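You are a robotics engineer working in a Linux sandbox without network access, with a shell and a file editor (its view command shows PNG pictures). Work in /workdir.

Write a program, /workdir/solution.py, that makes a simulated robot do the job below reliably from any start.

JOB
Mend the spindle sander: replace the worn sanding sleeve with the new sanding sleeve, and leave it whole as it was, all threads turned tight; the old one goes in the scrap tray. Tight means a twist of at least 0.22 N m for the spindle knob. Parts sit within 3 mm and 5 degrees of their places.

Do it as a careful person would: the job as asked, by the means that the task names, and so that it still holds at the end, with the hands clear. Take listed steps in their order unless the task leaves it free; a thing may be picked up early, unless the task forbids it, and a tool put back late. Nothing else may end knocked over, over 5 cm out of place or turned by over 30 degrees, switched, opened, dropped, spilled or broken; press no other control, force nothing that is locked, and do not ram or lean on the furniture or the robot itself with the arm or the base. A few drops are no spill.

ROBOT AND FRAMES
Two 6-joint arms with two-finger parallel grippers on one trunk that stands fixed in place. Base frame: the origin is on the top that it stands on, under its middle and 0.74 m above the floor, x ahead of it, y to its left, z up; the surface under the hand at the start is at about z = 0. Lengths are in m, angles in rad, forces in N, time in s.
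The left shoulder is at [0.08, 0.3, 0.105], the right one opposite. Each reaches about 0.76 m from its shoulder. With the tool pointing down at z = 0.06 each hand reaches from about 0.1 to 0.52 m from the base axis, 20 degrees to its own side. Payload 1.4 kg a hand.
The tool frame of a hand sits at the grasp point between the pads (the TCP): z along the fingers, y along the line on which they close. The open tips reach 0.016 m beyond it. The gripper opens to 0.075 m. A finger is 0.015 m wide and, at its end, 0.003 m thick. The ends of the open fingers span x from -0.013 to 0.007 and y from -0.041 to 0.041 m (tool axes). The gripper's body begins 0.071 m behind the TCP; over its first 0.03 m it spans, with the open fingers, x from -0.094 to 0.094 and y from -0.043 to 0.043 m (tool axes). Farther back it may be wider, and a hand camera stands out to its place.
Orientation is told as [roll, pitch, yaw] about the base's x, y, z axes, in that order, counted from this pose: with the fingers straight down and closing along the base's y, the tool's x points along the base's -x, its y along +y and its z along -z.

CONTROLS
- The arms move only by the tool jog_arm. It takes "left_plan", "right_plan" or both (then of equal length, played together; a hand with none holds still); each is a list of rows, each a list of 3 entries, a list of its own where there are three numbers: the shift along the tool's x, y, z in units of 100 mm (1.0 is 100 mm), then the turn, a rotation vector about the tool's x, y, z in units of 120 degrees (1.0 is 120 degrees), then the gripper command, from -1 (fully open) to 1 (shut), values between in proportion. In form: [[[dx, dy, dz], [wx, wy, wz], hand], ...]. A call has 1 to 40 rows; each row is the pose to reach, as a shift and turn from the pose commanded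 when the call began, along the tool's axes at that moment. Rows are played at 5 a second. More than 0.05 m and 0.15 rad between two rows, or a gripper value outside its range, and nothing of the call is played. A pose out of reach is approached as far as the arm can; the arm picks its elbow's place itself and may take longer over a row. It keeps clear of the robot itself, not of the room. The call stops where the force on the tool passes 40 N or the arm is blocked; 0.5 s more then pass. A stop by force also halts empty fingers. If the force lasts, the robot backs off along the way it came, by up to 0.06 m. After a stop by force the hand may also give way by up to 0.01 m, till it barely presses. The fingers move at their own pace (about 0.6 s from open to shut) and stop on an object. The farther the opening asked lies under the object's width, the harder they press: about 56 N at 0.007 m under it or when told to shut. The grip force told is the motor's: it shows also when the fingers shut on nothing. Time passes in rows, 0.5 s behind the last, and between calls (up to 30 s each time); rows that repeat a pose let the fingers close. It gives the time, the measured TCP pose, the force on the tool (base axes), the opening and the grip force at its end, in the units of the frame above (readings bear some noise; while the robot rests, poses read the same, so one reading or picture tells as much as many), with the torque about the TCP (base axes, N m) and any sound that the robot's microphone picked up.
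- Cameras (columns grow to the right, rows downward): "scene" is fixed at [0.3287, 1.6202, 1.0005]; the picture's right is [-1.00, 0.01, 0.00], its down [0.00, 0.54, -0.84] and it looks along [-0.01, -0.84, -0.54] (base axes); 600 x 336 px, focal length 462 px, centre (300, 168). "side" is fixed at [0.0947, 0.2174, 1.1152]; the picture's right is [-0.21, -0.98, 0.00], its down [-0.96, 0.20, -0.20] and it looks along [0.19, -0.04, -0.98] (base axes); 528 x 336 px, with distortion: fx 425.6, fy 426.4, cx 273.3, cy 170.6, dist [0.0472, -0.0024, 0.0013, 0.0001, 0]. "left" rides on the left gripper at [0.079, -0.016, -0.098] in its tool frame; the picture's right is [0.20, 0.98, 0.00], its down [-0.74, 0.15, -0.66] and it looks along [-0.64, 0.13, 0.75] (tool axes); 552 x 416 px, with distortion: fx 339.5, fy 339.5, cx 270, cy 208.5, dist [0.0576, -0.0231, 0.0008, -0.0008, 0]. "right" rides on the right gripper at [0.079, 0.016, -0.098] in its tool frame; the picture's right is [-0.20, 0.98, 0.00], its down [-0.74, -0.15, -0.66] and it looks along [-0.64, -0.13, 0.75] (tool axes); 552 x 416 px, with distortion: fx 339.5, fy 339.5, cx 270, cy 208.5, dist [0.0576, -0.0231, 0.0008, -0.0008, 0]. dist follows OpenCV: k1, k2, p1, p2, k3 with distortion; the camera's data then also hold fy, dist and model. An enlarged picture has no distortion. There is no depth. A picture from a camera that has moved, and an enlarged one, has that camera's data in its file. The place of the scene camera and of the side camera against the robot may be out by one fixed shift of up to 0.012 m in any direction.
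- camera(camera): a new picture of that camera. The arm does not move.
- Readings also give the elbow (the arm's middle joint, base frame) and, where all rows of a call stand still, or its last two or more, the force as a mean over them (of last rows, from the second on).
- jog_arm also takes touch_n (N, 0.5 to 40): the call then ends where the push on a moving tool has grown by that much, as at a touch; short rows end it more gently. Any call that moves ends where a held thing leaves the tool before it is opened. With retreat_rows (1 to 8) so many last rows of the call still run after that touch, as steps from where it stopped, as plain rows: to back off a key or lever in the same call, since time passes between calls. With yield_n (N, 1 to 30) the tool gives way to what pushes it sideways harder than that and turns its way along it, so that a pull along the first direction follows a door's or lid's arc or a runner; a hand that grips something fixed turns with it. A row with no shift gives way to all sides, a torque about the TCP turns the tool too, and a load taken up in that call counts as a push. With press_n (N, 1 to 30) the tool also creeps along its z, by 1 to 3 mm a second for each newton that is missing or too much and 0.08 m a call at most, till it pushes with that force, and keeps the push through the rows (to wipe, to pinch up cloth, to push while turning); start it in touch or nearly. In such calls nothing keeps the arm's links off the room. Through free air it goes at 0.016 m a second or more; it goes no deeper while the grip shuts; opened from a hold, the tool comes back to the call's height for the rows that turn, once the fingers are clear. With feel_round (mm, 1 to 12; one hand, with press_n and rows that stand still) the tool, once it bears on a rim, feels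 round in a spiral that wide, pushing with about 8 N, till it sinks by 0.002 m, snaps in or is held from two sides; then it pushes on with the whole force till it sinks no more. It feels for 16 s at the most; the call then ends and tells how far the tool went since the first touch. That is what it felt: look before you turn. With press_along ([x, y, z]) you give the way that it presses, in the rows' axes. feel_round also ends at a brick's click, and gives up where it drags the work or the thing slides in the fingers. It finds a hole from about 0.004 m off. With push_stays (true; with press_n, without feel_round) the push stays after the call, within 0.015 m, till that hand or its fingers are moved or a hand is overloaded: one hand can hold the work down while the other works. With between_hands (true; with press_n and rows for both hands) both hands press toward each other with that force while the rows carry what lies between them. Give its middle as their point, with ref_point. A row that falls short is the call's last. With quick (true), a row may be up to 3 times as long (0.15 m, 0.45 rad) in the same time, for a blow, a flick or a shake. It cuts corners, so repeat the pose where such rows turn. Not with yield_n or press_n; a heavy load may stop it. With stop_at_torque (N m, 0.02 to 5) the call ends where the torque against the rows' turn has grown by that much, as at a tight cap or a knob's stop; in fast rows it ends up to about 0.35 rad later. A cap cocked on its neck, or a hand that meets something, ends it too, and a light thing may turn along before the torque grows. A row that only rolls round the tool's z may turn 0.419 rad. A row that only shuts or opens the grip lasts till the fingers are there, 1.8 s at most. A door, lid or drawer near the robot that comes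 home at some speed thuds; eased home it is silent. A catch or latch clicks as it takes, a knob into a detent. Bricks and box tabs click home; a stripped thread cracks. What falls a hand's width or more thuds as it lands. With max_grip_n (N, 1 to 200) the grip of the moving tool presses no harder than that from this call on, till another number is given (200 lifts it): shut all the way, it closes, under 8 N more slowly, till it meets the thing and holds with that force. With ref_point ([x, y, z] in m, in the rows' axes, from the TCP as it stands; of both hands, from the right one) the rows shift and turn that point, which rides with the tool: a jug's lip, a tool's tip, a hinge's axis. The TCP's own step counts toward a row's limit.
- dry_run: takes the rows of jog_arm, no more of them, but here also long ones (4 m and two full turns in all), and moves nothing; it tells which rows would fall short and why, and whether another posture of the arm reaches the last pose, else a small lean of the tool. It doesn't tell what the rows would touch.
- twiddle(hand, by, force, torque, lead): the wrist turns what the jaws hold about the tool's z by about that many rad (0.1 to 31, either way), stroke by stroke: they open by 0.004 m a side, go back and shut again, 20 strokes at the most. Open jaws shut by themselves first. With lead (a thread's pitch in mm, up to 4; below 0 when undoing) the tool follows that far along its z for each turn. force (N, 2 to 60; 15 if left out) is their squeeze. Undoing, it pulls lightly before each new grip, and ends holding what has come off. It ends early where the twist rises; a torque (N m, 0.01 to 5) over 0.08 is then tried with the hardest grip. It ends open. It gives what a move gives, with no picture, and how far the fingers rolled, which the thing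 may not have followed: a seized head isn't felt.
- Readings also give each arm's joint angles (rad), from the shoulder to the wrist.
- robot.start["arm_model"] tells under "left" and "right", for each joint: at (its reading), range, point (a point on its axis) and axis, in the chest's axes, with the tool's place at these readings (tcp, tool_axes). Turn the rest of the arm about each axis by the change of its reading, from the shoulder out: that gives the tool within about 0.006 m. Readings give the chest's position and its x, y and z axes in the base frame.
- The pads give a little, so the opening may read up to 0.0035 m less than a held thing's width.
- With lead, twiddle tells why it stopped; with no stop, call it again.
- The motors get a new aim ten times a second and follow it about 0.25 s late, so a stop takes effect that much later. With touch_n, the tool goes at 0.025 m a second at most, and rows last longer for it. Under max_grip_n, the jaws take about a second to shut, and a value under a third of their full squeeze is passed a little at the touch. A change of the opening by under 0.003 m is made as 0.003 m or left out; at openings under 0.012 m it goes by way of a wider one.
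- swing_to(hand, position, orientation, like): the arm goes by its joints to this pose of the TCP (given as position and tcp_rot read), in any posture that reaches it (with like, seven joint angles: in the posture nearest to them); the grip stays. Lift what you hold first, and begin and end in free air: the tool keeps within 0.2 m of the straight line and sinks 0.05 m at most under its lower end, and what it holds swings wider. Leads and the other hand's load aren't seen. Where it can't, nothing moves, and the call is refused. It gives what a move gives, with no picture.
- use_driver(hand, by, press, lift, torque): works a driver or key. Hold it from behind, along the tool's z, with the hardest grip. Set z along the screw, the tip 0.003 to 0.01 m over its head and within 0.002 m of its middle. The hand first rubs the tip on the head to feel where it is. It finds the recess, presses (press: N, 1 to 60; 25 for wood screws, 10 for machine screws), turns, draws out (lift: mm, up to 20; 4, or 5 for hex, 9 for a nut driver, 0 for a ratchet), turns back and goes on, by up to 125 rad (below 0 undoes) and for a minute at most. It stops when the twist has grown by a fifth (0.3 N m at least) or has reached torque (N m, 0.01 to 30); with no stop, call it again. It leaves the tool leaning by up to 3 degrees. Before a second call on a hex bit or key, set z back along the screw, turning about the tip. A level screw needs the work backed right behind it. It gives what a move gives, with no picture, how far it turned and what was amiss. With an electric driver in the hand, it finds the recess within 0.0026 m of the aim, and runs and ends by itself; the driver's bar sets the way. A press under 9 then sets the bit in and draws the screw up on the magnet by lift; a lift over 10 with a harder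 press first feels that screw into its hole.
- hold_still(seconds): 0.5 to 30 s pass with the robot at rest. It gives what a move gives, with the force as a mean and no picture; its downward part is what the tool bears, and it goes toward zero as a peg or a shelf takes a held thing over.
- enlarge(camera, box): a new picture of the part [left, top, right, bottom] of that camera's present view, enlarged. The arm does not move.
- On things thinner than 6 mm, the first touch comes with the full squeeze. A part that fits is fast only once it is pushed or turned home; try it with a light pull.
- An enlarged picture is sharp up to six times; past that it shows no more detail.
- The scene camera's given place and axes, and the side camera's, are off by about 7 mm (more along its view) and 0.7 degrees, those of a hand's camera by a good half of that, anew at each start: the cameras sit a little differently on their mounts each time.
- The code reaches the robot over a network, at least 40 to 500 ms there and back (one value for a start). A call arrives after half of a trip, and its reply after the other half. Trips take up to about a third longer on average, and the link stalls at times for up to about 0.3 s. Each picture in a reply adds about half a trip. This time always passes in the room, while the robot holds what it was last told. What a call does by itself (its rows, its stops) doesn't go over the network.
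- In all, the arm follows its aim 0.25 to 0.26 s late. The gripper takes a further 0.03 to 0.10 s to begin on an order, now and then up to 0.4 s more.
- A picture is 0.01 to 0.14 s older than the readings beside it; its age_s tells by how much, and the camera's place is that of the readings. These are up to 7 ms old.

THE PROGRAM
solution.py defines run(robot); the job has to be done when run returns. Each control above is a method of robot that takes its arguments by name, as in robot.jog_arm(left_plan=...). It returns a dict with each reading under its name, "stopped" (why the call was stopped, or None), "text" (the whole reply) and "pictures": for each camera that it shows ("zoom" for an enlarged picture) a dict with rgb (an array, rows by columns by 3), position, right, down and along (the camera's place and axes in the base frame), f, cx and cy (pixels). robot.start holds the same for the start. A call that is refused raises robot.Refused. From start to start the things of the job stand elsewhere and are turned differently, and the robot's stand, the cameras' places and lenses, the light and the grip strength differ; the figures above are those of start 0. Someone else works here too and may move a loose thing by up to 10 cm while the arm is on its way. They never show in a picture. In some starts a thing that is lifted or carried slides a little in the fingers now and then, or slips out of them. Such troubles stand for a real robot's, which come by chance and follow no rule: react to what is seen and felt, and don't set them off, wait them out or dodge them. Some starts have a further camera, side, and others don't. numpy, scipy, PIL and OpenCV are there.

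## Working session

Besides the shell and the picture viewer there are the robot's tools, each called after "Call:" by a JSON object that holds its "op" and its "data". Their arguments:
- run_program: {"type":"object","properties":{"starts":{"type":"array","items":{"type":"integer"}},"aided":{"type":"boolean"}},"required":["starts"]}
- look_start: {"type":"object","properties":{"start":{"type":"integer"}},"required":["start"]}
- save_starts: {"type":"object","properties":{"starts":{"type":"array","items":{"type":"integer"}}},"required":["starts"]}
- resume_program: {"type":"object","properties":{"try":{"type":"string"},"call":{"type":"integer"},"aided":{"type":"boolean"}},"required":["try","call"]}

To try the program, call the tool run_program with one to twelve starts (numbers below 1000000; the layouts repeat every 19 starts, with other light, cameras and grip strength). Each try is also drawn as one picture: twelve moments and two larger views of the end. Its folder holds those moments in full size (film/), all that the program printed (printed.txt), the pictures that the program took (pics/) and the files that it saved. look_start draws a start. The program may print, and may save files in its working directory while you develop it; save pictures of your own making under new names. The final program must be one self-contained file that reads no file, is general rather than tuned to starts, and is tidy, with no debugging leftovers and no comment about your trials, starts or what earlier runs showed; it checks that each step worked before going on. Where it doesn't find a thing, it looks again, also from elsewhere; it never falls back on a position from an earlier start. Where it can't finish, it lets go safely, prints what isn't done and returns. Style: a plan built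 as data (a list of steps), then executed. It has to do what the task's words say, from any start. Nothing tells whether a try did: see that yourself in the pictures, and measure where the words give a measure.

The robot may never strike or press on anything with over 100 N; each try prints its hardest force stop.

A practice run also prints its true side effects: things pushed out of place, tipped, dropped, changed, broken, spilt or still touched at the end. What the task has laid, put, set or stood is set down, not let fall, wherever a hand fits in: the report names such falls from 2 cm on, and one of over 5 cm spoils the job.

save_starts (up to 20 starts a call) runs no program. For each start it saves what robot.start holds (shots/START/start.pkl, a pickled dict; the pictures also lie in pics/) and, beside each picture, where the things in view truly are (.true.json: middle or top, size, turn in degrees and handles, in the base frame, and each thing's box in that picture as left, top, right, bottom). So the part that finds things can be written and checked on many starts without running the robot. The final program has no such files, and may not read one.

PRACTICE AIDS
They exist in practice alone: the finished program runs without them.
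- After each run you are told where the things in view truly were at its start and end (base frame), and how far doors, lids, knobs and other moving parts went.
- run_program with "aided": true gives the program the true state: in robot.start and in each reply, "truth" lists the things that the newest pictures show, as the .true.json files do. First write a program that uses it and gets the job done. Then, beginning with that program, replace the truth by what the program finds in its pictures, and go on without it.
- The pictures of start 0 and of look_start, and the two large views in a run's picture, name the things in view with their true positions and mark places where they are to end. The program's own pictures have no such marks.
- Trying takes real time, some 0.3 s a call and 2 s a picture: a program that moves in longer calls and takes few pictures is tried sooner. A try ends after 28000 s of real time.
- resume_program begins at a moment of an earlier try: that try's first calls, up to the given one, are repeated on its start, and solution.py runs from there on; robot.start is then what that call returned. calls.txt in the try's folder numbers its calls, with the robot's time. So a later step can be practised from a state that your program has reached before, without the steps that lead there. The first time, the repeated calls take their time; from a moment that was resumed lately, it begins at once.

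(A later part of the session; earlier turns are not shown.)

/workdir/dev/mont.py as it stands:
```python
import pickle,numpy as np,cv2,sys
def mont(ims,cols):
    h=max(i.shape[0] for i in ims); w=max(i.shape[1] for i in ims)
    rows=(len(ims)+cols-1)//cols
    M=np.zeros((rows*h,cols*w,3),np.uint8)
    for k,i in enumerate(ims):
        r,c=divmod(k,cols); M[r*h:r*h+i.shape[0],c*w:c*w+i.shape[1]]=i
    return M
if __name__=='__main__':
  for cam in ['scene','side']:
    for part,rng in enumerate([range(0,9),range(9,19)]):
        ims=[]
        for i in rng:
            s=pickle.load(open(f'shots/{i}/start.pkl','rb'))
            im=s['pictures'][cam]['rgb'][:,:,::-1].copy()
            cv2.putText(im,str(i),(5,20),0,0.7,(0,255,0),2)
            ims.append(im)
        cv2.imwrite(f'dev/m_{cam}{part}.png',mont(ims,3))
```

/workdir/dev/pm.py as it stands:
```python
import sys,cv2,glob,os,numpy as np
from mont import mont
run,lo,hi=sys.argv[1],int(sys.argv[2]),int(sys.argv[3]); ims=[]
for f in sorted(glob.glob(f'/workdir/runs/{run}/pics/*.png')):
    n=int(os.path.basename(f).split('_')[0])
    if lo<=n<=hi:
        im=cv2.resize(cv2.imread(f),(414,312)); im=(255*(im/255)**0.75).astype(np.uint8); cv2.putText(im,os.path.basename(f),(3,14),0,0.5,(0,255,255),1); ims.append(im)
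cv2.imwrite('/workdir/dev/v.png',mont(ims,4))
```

View /workdir/dev/v1.png

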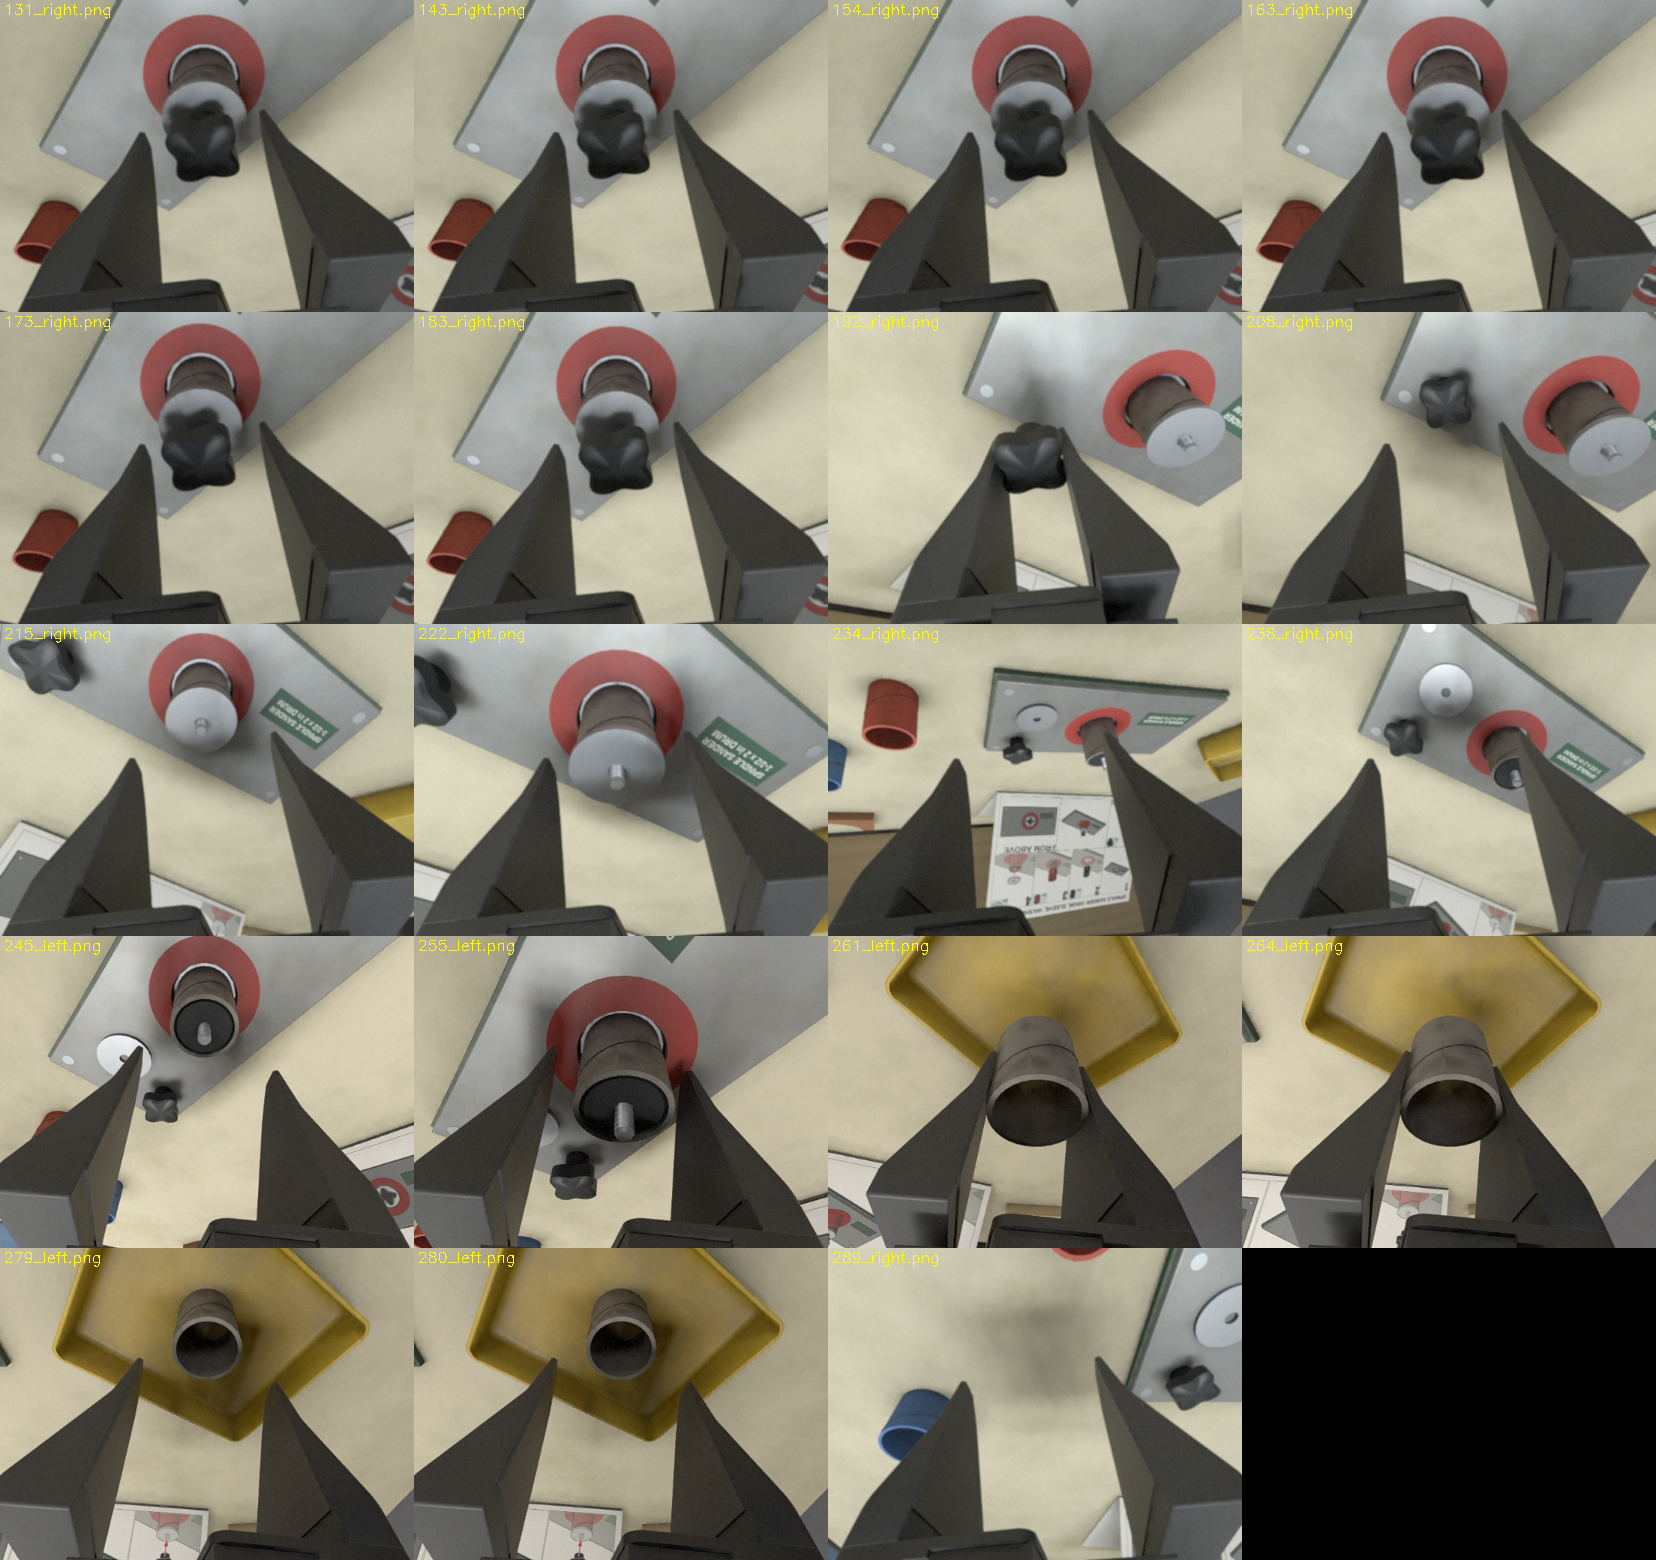

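View /workdir/dev/v2.png

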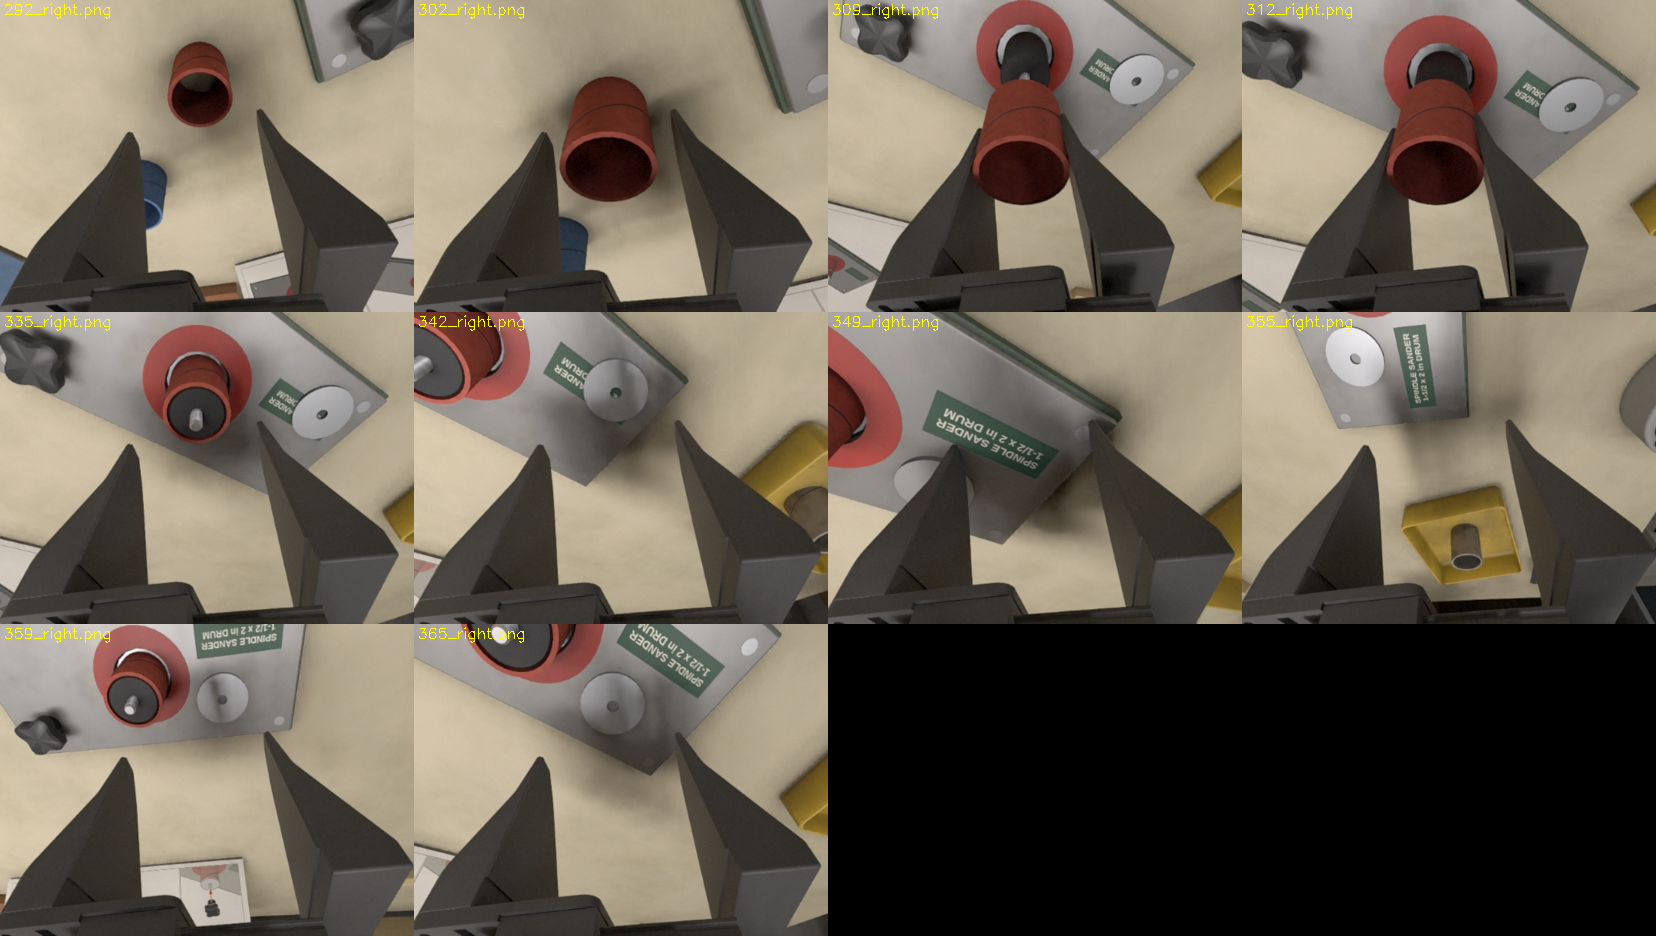

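View /workdir/dev/v3.png

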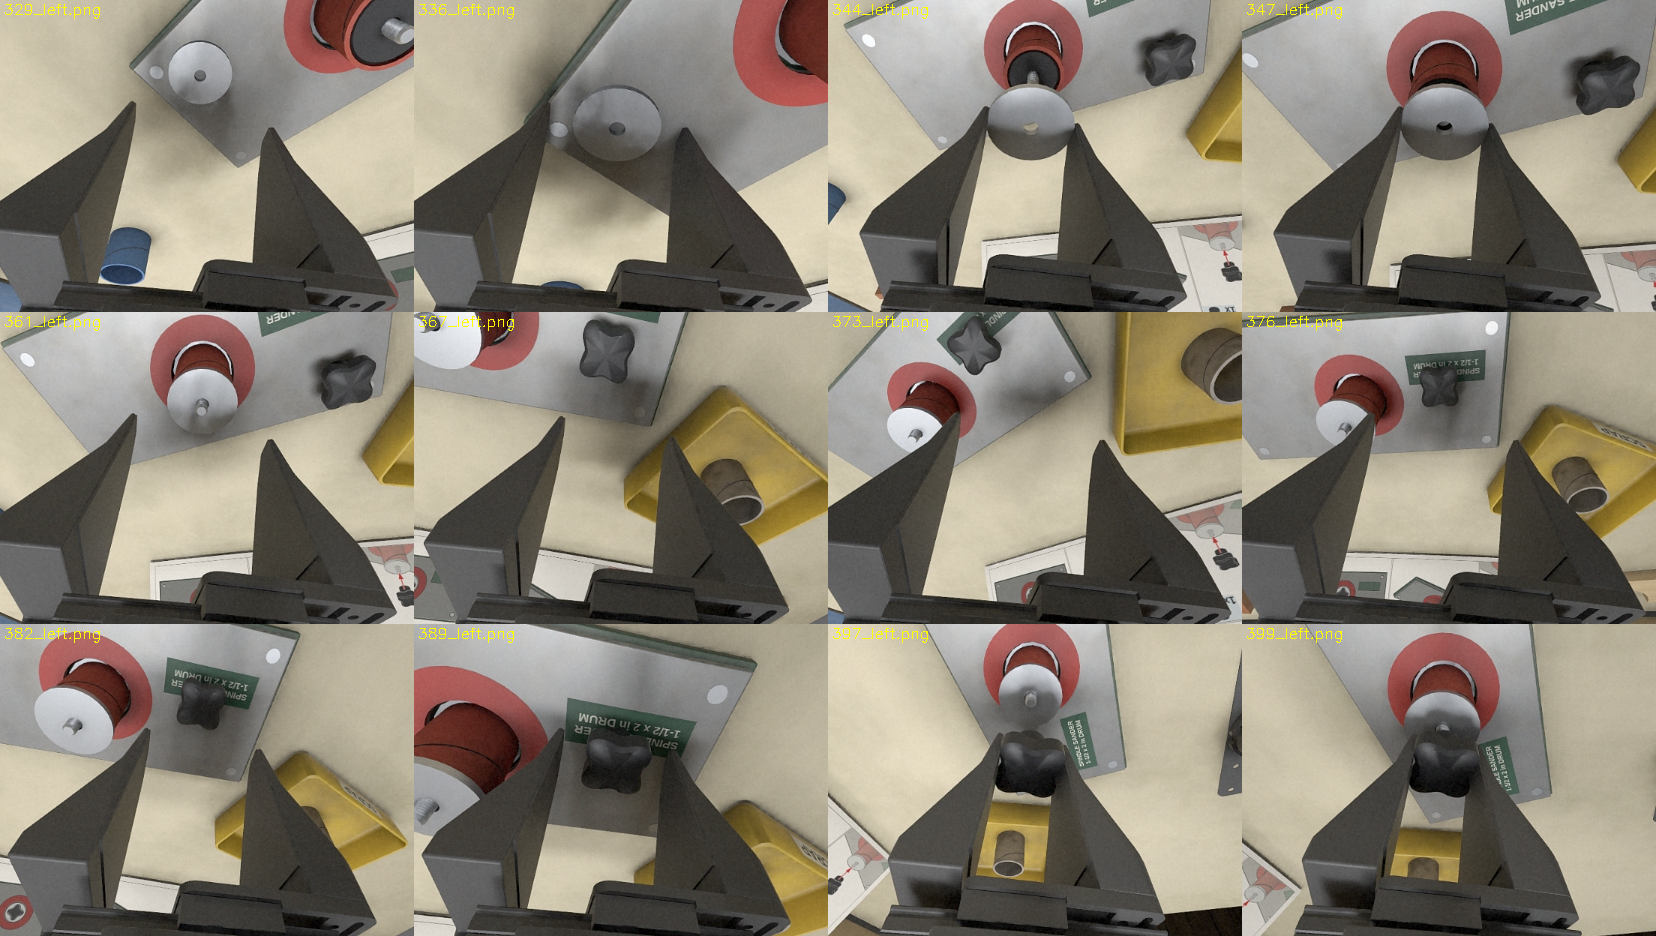

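Call:
{"op": "run_program", "data": {"starts": [3013,3014,3015,3016,3017,3018,3019,3020,3021,3022,3023,3024]}}

```text
start 3013: the program ran to its end; ended at 733 s after 480 calls; force stops 0; side effects: none; picture: runs/042_start3013/film.png
truly, at the start (base frame, m): new sanding sleeve middle [0.178, -0.059, 0.025], turned 95.0 degrees; spindle washer middle [0.27, 0.165, 0.061], turned -90.0 degrees; spindle knob middle [0.27, 0.165, 0.077], turned -90.0 degrees; worn sanding sleeve middle [0.27, 0.165, 0.033], turned -90.0 degrees; scrap tray top [0.421, 0.449, 0.004], turned -82.0 degrees; wide sanding sleeve middle [0.36, -0.175, 0.025], turned -90.0 degrees; scrap tray middle [0.421, 0.449, 0.02], turned -82.0 degrees; spindle sander leaflet middle [0.638, 0.266, 0.133], turned -91.0 degrees; cherry shelf bracket middle [0.694, -0.265, 0.01], turned -104.0 degrees; maple shelf bracket middle [0.698, 0.583, 0.01], turned -82.0 degrees
truly, at the end (base frame, m): new sanding sleeve middle [0.271, 0.165, 0.033], turned 137.0 degrees; spindle washer middle [0.271, 0.165, 0.06], turned -116.0 degrees; spindle knob middle [0.27, 0.165, 0.076], turned 171.0 degrees; worn sanding sleeve middle [0.419, 0.451, 0.029], turned -35.0 degrees; scrap tray top [0.421, 0.449, 0.004], turned -82.0 degrees; scrap tray middle [0.421, 0.449, 0.02], turned -82.0 degrees; wide sanding sleeve middle [0.36, -0.175, 0.025], turned -90.0 degrees; pull backplate middle [0.309, -0.75, 0.026], turned -90.0 degrees; spindle sander leaflet middle [0.638, 0.266, 0.133], turned -91.0 degrees; hardware board middle [0.335, -0.75, 0.014], turned -90.0 degrees
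Done: find the sander
Done: calibrate the hands on its plate
Done: find the scrap tray
Done: find the new sleeve
Done: unscrew the knob
Done: lay the knob aside
Done: lay the washer aside
Done: put the worn sleeve in the scrap tray
Done: put the new sleeve on the drum
Done: put the washer back
Done: put the knob back
The knob bears 0.67 N m.
Done: tighten the knob
Done: take the hands away

start 3014: the program ran to its end; ended at 878 s after 490 calls; force stops 0; side effects: none; picture: runs/042_start3014/film.png
truly, at the start (base frame, m): new sanding sleeve middle [0.43, -0.135, 0.025], turned -46.0 degrees; spindle washer middle [0.286, -0.187, 0.061], turned -45.0 degrees; spindle knob middle [0.286, -0.187, 0.077], turned -45.0 degrees; worn sanding sleeve middle [0.286, -0.187, 0.033], turned -45.0 degrees; scrap tray top [0.245, 0.064, 0.004], turned -77.0 degrees; maple shelf bracket middle [0.294, 0.41, 0.01], turned -37.0 degrees; wide sanding sleeve middle [0.59, -0.364, 0.025], turned -45.0 degrees; scrap tray middle [0.245, 0.064, 0.02], turned -77.0 degrees; spindle sander leaflet middle [0.548, 0.155, 0.133], turned -50.0 degrees
truly, at the end (base frame, m): new sanding sleeve middle [0.286, -0.187, 0.033], turned -19.0 degrees; spindle washer middle [0.287, -0.188, 0.06], turned -69.0 degrees; spindle knob middle [0.286, -0.187, 0.076], turned -48.0 degrees; worn sanding sleeve middle [0.246, 0.064, 0.029], turned -52.0 degrees; scrap tray top [0.245, 0.064, 0.004], turned -77.0 degrees; maple shelf bracket middle [0.294, 0.41, 0.01], turned -37.0 degrees; scrap tray middle [0.245, 0.064, 0.02], turned -77.0 degrees; spindle sander leaflet middle [0.548, 0.155, 0.133], turned -50.0 degrees; wide sanding sleeve middle [0.59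, -0.364, 0.025], turned -45.0 degrees
Done: find the sander
Done: calibrate the hands on its plate
Done: find the scrap tray
Done: find the new sleeve
Done: unscrew the knob
Done: lay the knob aside
Done: lay the washer aside
Done: put the worn sleeve in the scrap tray
Done: put the new sleeve on the drum
Done: put the washer back
Done: put the knob back
The knob bears 0.67 N m.
Done: tighten the knob
Done: take the hands away

start 3015: the program ran to its end; ended at 820 s after 488 calls; force stops 0; side effects: none; picture: runs/042_start3015/film.png
truly, at the start (base frame, m): new sanding sleeve middle [0.437, -0.152, 0.025], turned -47.0 degrees; spindle washer middle [0.27, -0.035, 0.061], turned -90.0 degrees; spindle knob middle [0.27, -0.035, 0.077], turned -90.0 degrees; worn sanding sleeve middle [0.27, -0.035, 0.033], turned -90.0 degrees; scrap tray top [0.262, 0.253, 0.004], turned -120.0 degrees; wide sanding sleeve middle [0.36, -0.375, 0.025], turned -90.0 degrees; scrap tray middle [0.262, 0.253, 0.02], turned -120.0 degrees; maple shelf bracket middle [0.698, 0.383, 0.01], turned -82.0 degrees; cherry shelf bracket middle [0.694, -0.465, 0.01], turned -104.0 degrees; spindle sander leaflet middle [0.677, 0.072, 0.133], turned -89.0 degrees
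truly, at the end (base frame, m): new sanding sleeve middle [0.27, -0.035, 0.033], turned -58.0 degrees; spindle washer middle [0.27, -0.035, 0.06], turned -77.0 degrees; spindle knob middle [0.27, -0.035, 0.076], turned 171.0 degrees; worn sanding sleeve middle [0.259, 0.254, 0.029], turned -42.0 degrees; scrap tray top [0.262, 0.253, 0.004], turned -120.0 degrees; wide sanding sleeve middle [0.36, -0.375, 0.025], turned -90.0 degrees; scrap tray middle [0.262, 0.253, 0.02], turned -120.0 degrees
Done: find the sander
Done: calibrate the hands on its plate
Done: find the scrap tray
Done: find the new sleeve
Done: unscrew the knob
Done: lay the knob aside
Done: lay the washer aside
Done: put the worn sleeve in the scrap tray
Done: put the new sleeve on the drum
Done: put the washer back
Done: put the knob back
The knob bears 0.67 N m.
Done: tighten the knob
Done: take the hands away

start 3016: the program ran to its end; ended at 2327 s after 643 calls; force stops 0; side effects: none; picture: runs/042_start3016/film.png
truly, at the start (base frame, m): new sanding sleeve middle [0.461, -0.058, 0.025], turned 95.0 degrees; spindle washer middle [0.27, -0.035, 0.061], turned -90.0 degrees; spindle knob middle [0.27, -0.035, 0.077], turned -90.0 degrees; worn sanding sleeve middle [0.27, -0.035, 0.033], turned -90.0 degrees; scrap tray top [0.398, 0.252, 0.004], turned -52.0 degrees; scrap tray middle [0.398, 0.252, 0.02], turned -52.0 degrees; wide sanding sleeve middle [0.36, -0.375, 0.025], turned -90.0 degrees; maple shelf bracket middle [0.698, 0.383, 0.01], turned -82.0 degrees; cherry shelf bracket middle [0.694, -0.465, 0.01], turned -104.0 degrees; spindle sander leaflet middle [0.661, -0.002, 0.133], turned -78.0 degrees
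truly, at the end (base frame, m): sanding drum middle [0.27, -0.034, 0.033], turned -92.0 degrees; new sanding sleeve middle [0.27, -0.034, 0.033], turned 17.0 degrees; spindle washer middle [0.254, -0.054, 0.037], turned -24.0 degrees; spindle knob middle [0.304, -0.135, 0.028], turned 165.0 degrees; worn sanding sleeve middle [0.395, 0.253, 0.029], turned -45.0 degrees; scrap tray top [0.398, 0.252, 0.004], turned -52.0 degrees; scrap tray middle [0.398, 0.252, 0.02], turned -52.0 degrees; wide sanding sleeve middle [0.36, -0.375, 0.025], turned -90.0 degrees; maple shelf bracket middle [0.698, 0.383, 0.01], turned -82.0 degrees; spindle sander leaflet middle [0.661, -0.002, 0.133], turned -78.0 degrees
Done: find the sander
Done: calibrate the hands on its plate
Done: find the scrap tray
Done: find the new sleeve
Done: unscrew the knob
Done: lay the knob aside
lay the washer aside: the washer slipped out of the fingers
Done: lay the washer aside
Done: put the worn sleeve in the scrap tray
Done: put the new sleeve on the drum
put the washer back: the washer slipped out of the fingers
put the washer back: the washer is nowhere to be seen
put the washer back: the washer is nowhere to be seen
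put the washer back: no arm can bring the washer to its place
put the washer back: the washer is not where it should be
put the washer back: the washer is not where it should be
put the washer back: the washer is not where it should be
put the washer back: the washer is not where it should be
Not done: put the washer back; put the knob back; tighten the knob; take the hands away

start 3017: the program ran to its end; ended at 887 s after 528 calls; force stops 0; side effects: none; picture: runs/042_start3017/film.png
truly, at the start (base frame, m): new sanding sleeve middle [0.19, -0.228, 0.025], turned 14.0 degrees; spindle washer middle [0.27, -0.035, 0.061], turned -90.0 degrees; spindle knob middle [0.27, -0.035, 0.077], turned -90.0 degrees; worn sanding sleeve middle [0.27, -0.035, 0.033], turned -90.0 degrees; scrap tray top [0.441, 0.251, 0.004], turned -114.0 degrees; scrap tray middle [0.441, 0.251, 0.02], turned -114.0 degrees; wide sanding sleeve middle [0.36, -0.375, 0.025], turned -90.0 degrees; spindle sander leaflet middle [0.596, -0.134, 0.133], turned -72.0 degrees; maple shelf bracket middle [0.698, 0.383, 0.01], turned -82.0 degrees; cherry shelf bracket middle [0.694, -0.465, 0.01], turned -104.0 degrees
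truly, at the end (base frame, m): new sanding sleeve middle [0.269, -0.036, 0.033], turned 50.0 degrees; spindle washer middle [0.27, -0.035, 0.06], turned -67.0 degrees; spindle knob middle [0.27, -0.035, 0.076], turned 173.0 degrees; worn sanding sleeve middle [0.44, 0.253, 0.029], turned -37.0 degrees; scrap tray top [0.441, 0.251, 0.004], turned -114.0 degrees; wide sanding sleeve middle [0.36, -0.375, 0.025], turned -90.0 degrees; scrap tray middle [0.441, 0.251, 0.02], turned -114.0 degrees; spindle sander leaflet middle [0.596, -0.134, 0.133], turned -72.0 degrees
Done: find the sander
Done: calibrate the hands on its plate
Done: find the scrap tray
Done: find the new sleeve
Done: unscrew the knob
Done: lay the knob aside
Done: lay the washer aside
Done: put the worn sleeve in the scrap tray
Done: put the new sleeve on the drum
Done: put the washer back
Done: put the knob back
The knob bears 0.65 N m.
Done: tighten the knob
Done: take the hands away

start 3018: the program ran to its end; ended at 813 s after 503 calls; force stops 0; side effects: none; picture: runs/042_start3018/film.png
truly, at the start (base frame, m): new sanding sleeve middle [0.429, -0.136, 0.025], turned -107.0 degrees; spindle washer middle [0.27, -0.035, 0.061], turned -90.0 degrees; spindle knob middle [0.27, -0.035, 0.077], turned -90.0 degrees; worn sanding sleeve middle [0.27, -0.035, 0.033], turned -90.0 degrees; scrap tray top [0.294, 0.287, 0.004], turned -56.0 degrees; wide sanding sleeve middle [0.36, -0.375, 0.025], turned -90.0 degrees; scrap tray middle [0.294, 0.287, 0.02], turned -56.0 degrees; maple shelf bracket middle [0.698, 0.383, 0.01], turned -82.0 degrees; cherry shelf bracket middle [0.694, -0.465, 0.01], turned -104.0 degrees; spindle sander leaflet middle [0.646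, 0.012, 0.133], turned -85.0 degrees
truly, at the end (base frame, m): new sanding sleeve middle [0.271, -0.035, 0.033], turned -47.0 degrees; spindle washer middle [0.269, -0.035, 0.06], turned -88.0 degrees; spindle knob middle [0.27, -0.035, 0.076], turned -173.0 degrees; worn sanding sleeve middle [0.291, 0.288, 0.029], turned -26.0 degrees; scrap tray top [0.294, 0.287, 0.004], turned -56.0 degrees; scrap tray middle [0.294, 0.287, 0.02], turned -56.0 degrees; wide sanding sleeve middle [0.36, -0.375, 0.025], turned -90.0 degrees
Done: find the sander
Done: calibrate the hands on its plate
Done: find the scrap tray
Done: find the new sleeve
Done: unscrew the knob
Done: lay the knob aside
Done: lay the washer aside
Done: put the worn sleeve in the scrap tray
put the new sleeve on the drum: the new sleeve is not where it should be
Done: put the new sleeve on the drum
Done: put the washer back
Done: put the knob back
The knob bears 0.67 N m.
Done: tighten the knob
Done: take the hands away

start 3019: the program ran to its end; ended at 766 s after 499 calls; force stops 0; side effects: none; picture: runs/042_start3019/film.png
truly, at the start (base frame, m): new sanding sleeve middle [0.134, -0.09, 0.025], turned 77.0 degrees; spindle washer middle [0.27, -0.035, 0.061], turned -90.0 degrees; spindle knob middle [0.27, -0.035, 0.077], turned -90.0 degrees; worn sanding sleeve middle [0.27, -0.035, 0.033], turned -90.0 degrees; scrap tray top [0.413, 0.236, 0.004], turned -123.0 degrees; scrap tray middle [0.413, 0.236, 0.02], turned -123.0 degrees; wide sanding sleeve middle [0.36, -0.375, 0.025], turned -90.0 degrees; maple shelf bracket middle [0.698, 0.383, 0.01], turned -82.0 degrees; spindle sander leaflet middle [0.647, -0.073, 0.133], turned -92.0 degrees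; cherry shelf bracket middle [0.694, -0.465, 0.01], turned -104.0 degrees
truly, at the end (base frame, m): new sanding sleeve middle [0.27, -0.035, 0.033], turned 50.0 degrees; spindle washer middle [0.27, -0.036, 0.06], turned -97.0 degrees; spindle knob middle [0.27, -0.035, 0.076], turned 168.0 degrees; worn sanding sleeve middle [0.411, 0.237, 0.029], turned -30.0 degrees; scrap tray top [0.413, 0.236, 0.004], turned -123.0 degrees; wide sanding sleeve middle [0.36, -0.375, 0.025], turned -90.0 degrees; scrap tray middle [0.413, 0.236, 0.02], turned -123.0 degrees
Done: find the sander
Done: calibrate the hands on its plate
Done: find the scrap tray
Done: find the new sleeve
Done: unscrew the knob
Done: lay the knob aside
Done: lay the washer aside
Done: put the worn sleeve in the scrap tray
Done: put the new sleeve on the drum
Done: put the washer back
Done: put the knob back
The knob bears 0.66 N m.
Done: tighten the knob
Done: take the hands away

start 3020: the program ran to its end; ended at 849 s after 499 calls; force stops 0; side effects: none; picture: runs/042_start3020/film.png
truly, at the start (base frame, m): new sanding sleeve middle [0.13, -0.16, 0.025], turned 128.0 degrees; spindle washer middle [0.27, -0.035, 0.061], turned -90.0 degrees; spindle knob middle [0.27, -0.035, 0.077], turned -90.0 degrees; worn sanding sleeve middle [0.27, -0.035, 0.033], turned -90.0 degrees; scrap tray top [0.307, 0.244, 0.004], turned -88.0 degrees; wide sanding sleeve middle [0.36, -0.375, 0.025], turned -90.0 degrees; scrap tray middle [0.307, 0.244, 0.02], turned -88.0 degrees; spindle sander leaflet middle [0.607, -0.083, 0.133], turned -79.0 degrees; maple shelf bracket middle [0.698, 0.383, 0.01], turned -82.0 degrees; cherry shelf bracket middle [0.694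, -0.465, 0.01], turned -104.0 degrees
truly, at the end (base frame, m): new sanding sleeve middle [0.27, -0.036, 0.033], turned 147.0 degrees; spindle washer middle [0.27, -0.035, 0.06], turned -110.0 degrees; spindle knob middle [0.27, -0.035, 0.076], turned 160.0 degrees; worn sanding sleeve middle [0.308, 0.246, 0.029], turned -37.0 degrees; scrap tray top [0.307, 0.244, 0.004], turned -88.0 degrees; wide sanding sleeve middle [0.36, -0.375, 0.025], turned -90.0 degrees; scrap tray middle [0.307, 0.244, 0.02], turned -88.0 degrees
Done: find the sander
Done: calibrate the hands on its plate
Done: find the scrap tray
Done: find the new sleeve
Done: unscrew the knob
Done: lay the knob aside
Done: lay the washer aside
Done: put the worn sleeve in the scrap tray
Done: put the new sleeve on the drum
Done: put the washer back
Done: put the knob back
The knob bears 0.78 N m.
Done: tighten the knob
Done: take the hands away

start 3021: the program ran to its end; ended at 815 s after 494 calls; force stops 0; side effects: none; picture: runs/042_start3021/film.png
truly, at the start (base frame, m): new sanding sleeve middle [0.196, -0.067, 0.025], turned 96.0 degrees; spindle washer middle [0.27, 0.165, 0.061], turned -90.0 degrees; spindle knob middle [0.27, 0.165, 0.077], turned -90.0 degrees; worn sanding sleeve middle [0.27, 0.165, 0.033], turned -90.0 degrees; scrap tray top [0.371, 0.467, 0.004], turned -59.0 degrees; wide sanding sleeve middle [0.36, -0.175, 0.025], turned -90.0 degrees; scrap tray middle [0.371, 0.467, 0.02], turned -59.0 degrees; spindle sander leaflet middle [0.668, 0.226, 0.133], turned -99.0 degrees; cherry shelf bracket middle [0.694, -0.265, 0.01], turned -104.0 degrees; maple shelf bracket middle [0.698, 0.583, 0.01], turned -82.0 degrees
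truly, at the end (base frame, m): new sanding sleeve middle [0.27, 0.165, 0.033], turned 130.0 degrees; spindle washer middle [0.27, 0.166, 0.06], turned -113.0 degrees; spindle knob middle [0.27, 0.165, 0.076], turned 149.0 degrees; worn sanding sleeve middle [0.366, 0.466, 0.029], turned -25.0 degrees; scrap tray top [0.371, 0.467, 0.004], turned -59.0 degrees; scrap tray middle [0.371, 0.467, 0.02], turned -59.0 degrees; wide sanding sleeve middle [0.36, -0.175, 0.025], turned -90.0 degrees; pull backplate middle [0.309, -0.75, 0.026], turned -90.0 degrees; hardware board middle [0.335, -0.75, 0.014], turned -90.0 degrees
Done: find the sander
Done: calibrate the hands on its plate
Done: find the scrap tray
Done: find the new sleeve
Done: unscrew the knob
Done: lay the knob aside
Done: lay the washer aside
Done: put the worn sleeve in the scrap tray
Done: put the new sleeve on the drum
Done: put the washer back
Done: put the knob back
The knob bears 0.69 N m.
Done: tighten the knob
Done: take the hands away

start 3022: the program ran to its end; ended at 938 s after 493 calls; force stops 0; side effects: none; picture: runs/042_start3022/film.png
truly, at the start (base frame, m): new sanding sleeve middle [0.363, -0.229, 0.025], turned 152.0 degrees; spindle washer middle [0.27, -0.035, 0.061], turned -90.0 degrees; spindle knob middle [0.27, -0.035, 0.077], turned -90.0 degrees; worn sanding sleeve middle [0.27, -0.035, 0.033], turned -90.0 degrees; scrap tray top [0.354, 0.269, 0.004], turned -108.0 degrees; scrap tray middle [0.354, 0.269, 0.02], turned -108.0 degrees; wide sanding sleeve middle [0.36, -0.375, 0.025], turned -90.0 degrees; maple shelf bracket middle [0.698, 0.383, 0.01], turned -82.0 degrees; cherry shelf bracket middle [0.694, -0.465, 0.01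], turned -104.0 degrees; spindle sander leaflet middle [0.669, -0.039, 0.133], turned -84.0 degrees
truly, at the end (base frame, m): new sanding sleeve middle [0.27, -0.035, 0.033], turned 179.0 degrees; spindle washer middle [0.27, -0.036, 0.06], turned -109.0 degrees; spindle knob middle [0.27, -0.035, 0.076], turned 19.0 degrees; worn sanding sleeve middle [0.352, 0.27, 0.029], turned -24.0 degrees; scrap tray top [0.354, 0.269, 0.004], turned -108.0 degrees; wide sanding sleeve middle [0.36, -0.375, 0.025], turned -90.0 degrees; scrap tray middle [0.354, 0.269, 0.02], turned -108.0 degrees
Done: find the sander
Done: calibrate the hands on its plate
Done: find the scrap tray
Done: find the new sleeve
Done: unscrew the knob
Done: lay the knob aside
Done: lay the washer aside
Done: put the worn sleeve in the scrap tray
Done: put the new sleeve on the drum
Done: put the washer back
Done: put the knob back
The knob bears 0.65 N m.
Done: tighten the knob
Done: take the hands away

start 3023: the program ran to its end; ended at 830 s after 515 calls; force stops 0; side effects: none; picture: runs/042_start3023/film.png
truly, at the start (base frame, m): new sanding sleeve middle [0.147, -0.217, 0.025], turned -80.0 degrees; spindle washer middle [0.27, -0.035, 0.061], turned -90.0 degrees; spindle knob middle [0.27, -0.035, 0.077], turned -90.0 degrees; worn sanding sleeve middle [0.27, -0.035, 0.033], turned -90.0 degrees; scrap tray top [0.252, 0.318, 0.004], turned -117.0 degrees; wide sanding sleeve middle [0.36, -0.375, 0.025], turned -90.0 degrees; scrap tray middle [0.252, 0.318, 0.02], turned -117.0 degrees; spindle sander leaflet middle [0.632, -0.112, 0.133], turned -104.0 degrees; maple shelf bracket middle [0.698, 0.383, 0.01], turned -82.0 degrees; cherry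 shelf bracket middle [0.694, -0.465, 0.01], turned -104.0 degrees
truly, at the end (base frame, m): new sanding sleeve middle [0.269, -0.035, 0.033], turned -42.0 degrees; spindle washer middle [0.27, -0.034, 0.06], turned -95.0 degrees; spindle knob middle [0.27, -0.035, 0.076], turned 167.0 degrees; worn sanding sleeve middle [0.249, 0.319, 0.029], turned -33.0 degrees; scrap tray top [0.252, 0.318, 0.004], turned -117.0 degrees; scrap tray middle [0.252, 0.318, 0.02], turned -117.0 degrees; wide sanding sleeve middle [0.36, -0.375, 0.025], turned -90.0 degrees
Done: find the sander
Done: calibrate the hands on its plate
Done: find the scrap tray
Done: find the new sleeve
Done: unscrew the knob
Done: lay the knob aside
Done: lay the washer aside
Done: put the worn sleeve in the scrap tray
Done: put the new sleeve on the drum
Done: put the washer back
Done: put the knob back
The knob bears 0.77 N m.
Done: tighten the knob
Done: take the hands away

start 3024: the program ran to its end; ended at 1001 s after 495 calls; force stops 0; side effects: none; picture: runs/042_start3024/film.png
truly, at the start (base frame, m): new sanding sleeve middle [0.465, -0.195, 0.025], turned 97.0 degrees; spindle washer middle [0.27, -0.035, 0.061], turned -90.0 degrees; spindle knob middle [0.27, -0.035, 0.077], turned -90.0 degrees; worn sanding sleeve middle [0.27, -0.035, 0.033], turned -90.0 degrees; scrap tray top [0.446, 0.243, 0.004], turned -85.0 degrees; scrap tray middle [0.446, 0.243, 0.02], turned -85.0 degrees; wide sanding sleeve middle [0.36, -0.375, 0.025], turned -90.0 degrees; maple shelf bracket middle [0.698, 0.383, 0.01], turned -82.0 degrees; cherry shelf bracket middle [0.694, -0.465, 0.01], turned -104.0 degrees; spindle sander leaflet middle [0.696, 0.041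, 0.133], turned -90.0 degrees
truly, at the end (base frame, m): new sanding sleeve middle [0.27, -0.035, 0.033], turned -170.0 degrees; spindle washer middle [0.27, -0.035, 0.06], turned -105.0 degrees; spindle knob middle [0.27, -0.035, 0.076], turned 108.0 degrees; worn sanding sleeve middle [0.444, 0.244, 0.029], turned -36.0 degrees; scrap tray top [0.446, 0.243, 0.004], turned -85.0 degrees; wide sanding sleeve middle [0.36, -0.375, 0.025], turned -90.0 degrees; scrap tray middle [0.446, 0.243, 0.02], turned -85.0 degrees
Done: find the sander
Done: calibrate the hands on its plate
Done: find the scrap tray
Done: find the new sleeve
Done: unscrew the knob
Done: lay the knob aside
Done: lay the washer aside
Done: put the worn sleeve in the scrap tray
Done: put the new sleeve on the drum
Done: put the washer back
Done: put the knob back
The knob bears 0.74 N m.
Done: tighten the knob
Done: take the hands away
```

```bash
cd /workdir/dev; ls ../runs/042_start3016/pics | grep png | tr '\n' ' '; echo; python pm.py 042_start3016 195 400; cp v.png v1.png; sed -n '200,232p' ../runs/042_start3016/calls.txt | tr '\n' ';'
```

```text
000_left.png 000_right.png 000_scene.png 000_side.png 005_scene.png 006_side.png 010_right.png 013_right.png 016_right.png 018_right.png 021_right.png 023_right.png 027_left.png 030_left.png 032_left.png 034_left.png 037_scene.png 038_side.png 042_left.png 046_left.png 048_scene.png 049_side.png 053_right.png 056_right.png 061_right.png 079_right.png 089_right.png 099_right.png 109_right.png 119_right.png 128_right.png 138_right.png 147_right.png 157_right.png 166_right.png 175_right.png 185_right.png 200_right.png 207_right.png 217_right.png 228_right.png 231_right.png 237_right.png 244_right.png 251_right.png 263_right.png 272_left.png 281_left.png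 288_left.png 291_left.png 306_left.png 307_left.png 315_right.png 326_right.png 333_right.png 336_right.png 356_right.png 363_right.png 370_right.png 383_right.png 387_right.png 390_right.png 394_right.png 396_scene.png 397_side.png 402_right.png 405_right.png 409_right.png 413_left.png 417_left.png 420_left.png 423_left.png 427_left.png 430_left.png 434_right.png 438_right.png 441_right.png 444_right.png 448_right.png 451_right.png 454_right.png 458_right.png 461_right.png 464_right.png 468_right.png 471_right.png 474_right.png 478_right.png 480_scene.png 481_side.png 484_left.png 488_left.png 492_right.png 495_right.png 499_right.png 503_left.png 507_right.png 511_right.png 514_right.png 518_left.png 522_left.png 525_left.png 528_left.png 532_left.png 536_right.png 539_right.png 543_right.png 546_right.png 549_right.png 552_right.png 556_right.png 559_right.png 562_right.png 565_right.png 569_right.png 571_scene.png 572_side.png 576_right.png 579_right.png 583_left.png 587_left.png 590_left.png 594_left.png 597_left.png 600_left.png 603_left.png 607_left.png 609_scene.png 610_side.png 614_right.png 617_right.png 620_right.png 623_right.png 628_left.png 632_right.png 635_right.png 638_right.png 642_left.png 645_left.png 648_left.png 657_left.png 662_left.png 665_left.png 673_left.png 678_left.png 681_left.png 690_left.png 695_left.png 698_left.png 706_left.png 
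200 357.3 s jog_arm;201 358.6 s jog_arm;202 359.4 s jog_arm;203 359.5 s camera;204 360.7 s jog_arm;205 361.7 s jog_arm;206 363.0 s jog_arm;207 364.3 s jog_arm;208 365.5 s jog_arm;209 366.4 s jog_arm;210 366.6 s camera;211 367.7 s jog_arm;212 369.7 s jog_arm;213 371.2 s jog_arm;214 372.5 s jog_arm;215 374.1 s jog_arm;216 374.3 s camera;217 375.6 s jog_arm;218 376.7 s jog_arm;219 377.9 s jog_arm;220 379.2 s jog_arm;221 380.5 s jog_arm;222 381.7 s jog_arm;223 382.6 s jog_arm;224 383.7 s jog_arm;225 384.5 s jog_arm;226 386.0 s jog_arm;227 387.9 s jog_arm;228 388.0 s camera;229 389.3 s jog_arm;230 392.4 s jog_arm;231 392.6 s dry_run;232 392.7 s dry_run;
```

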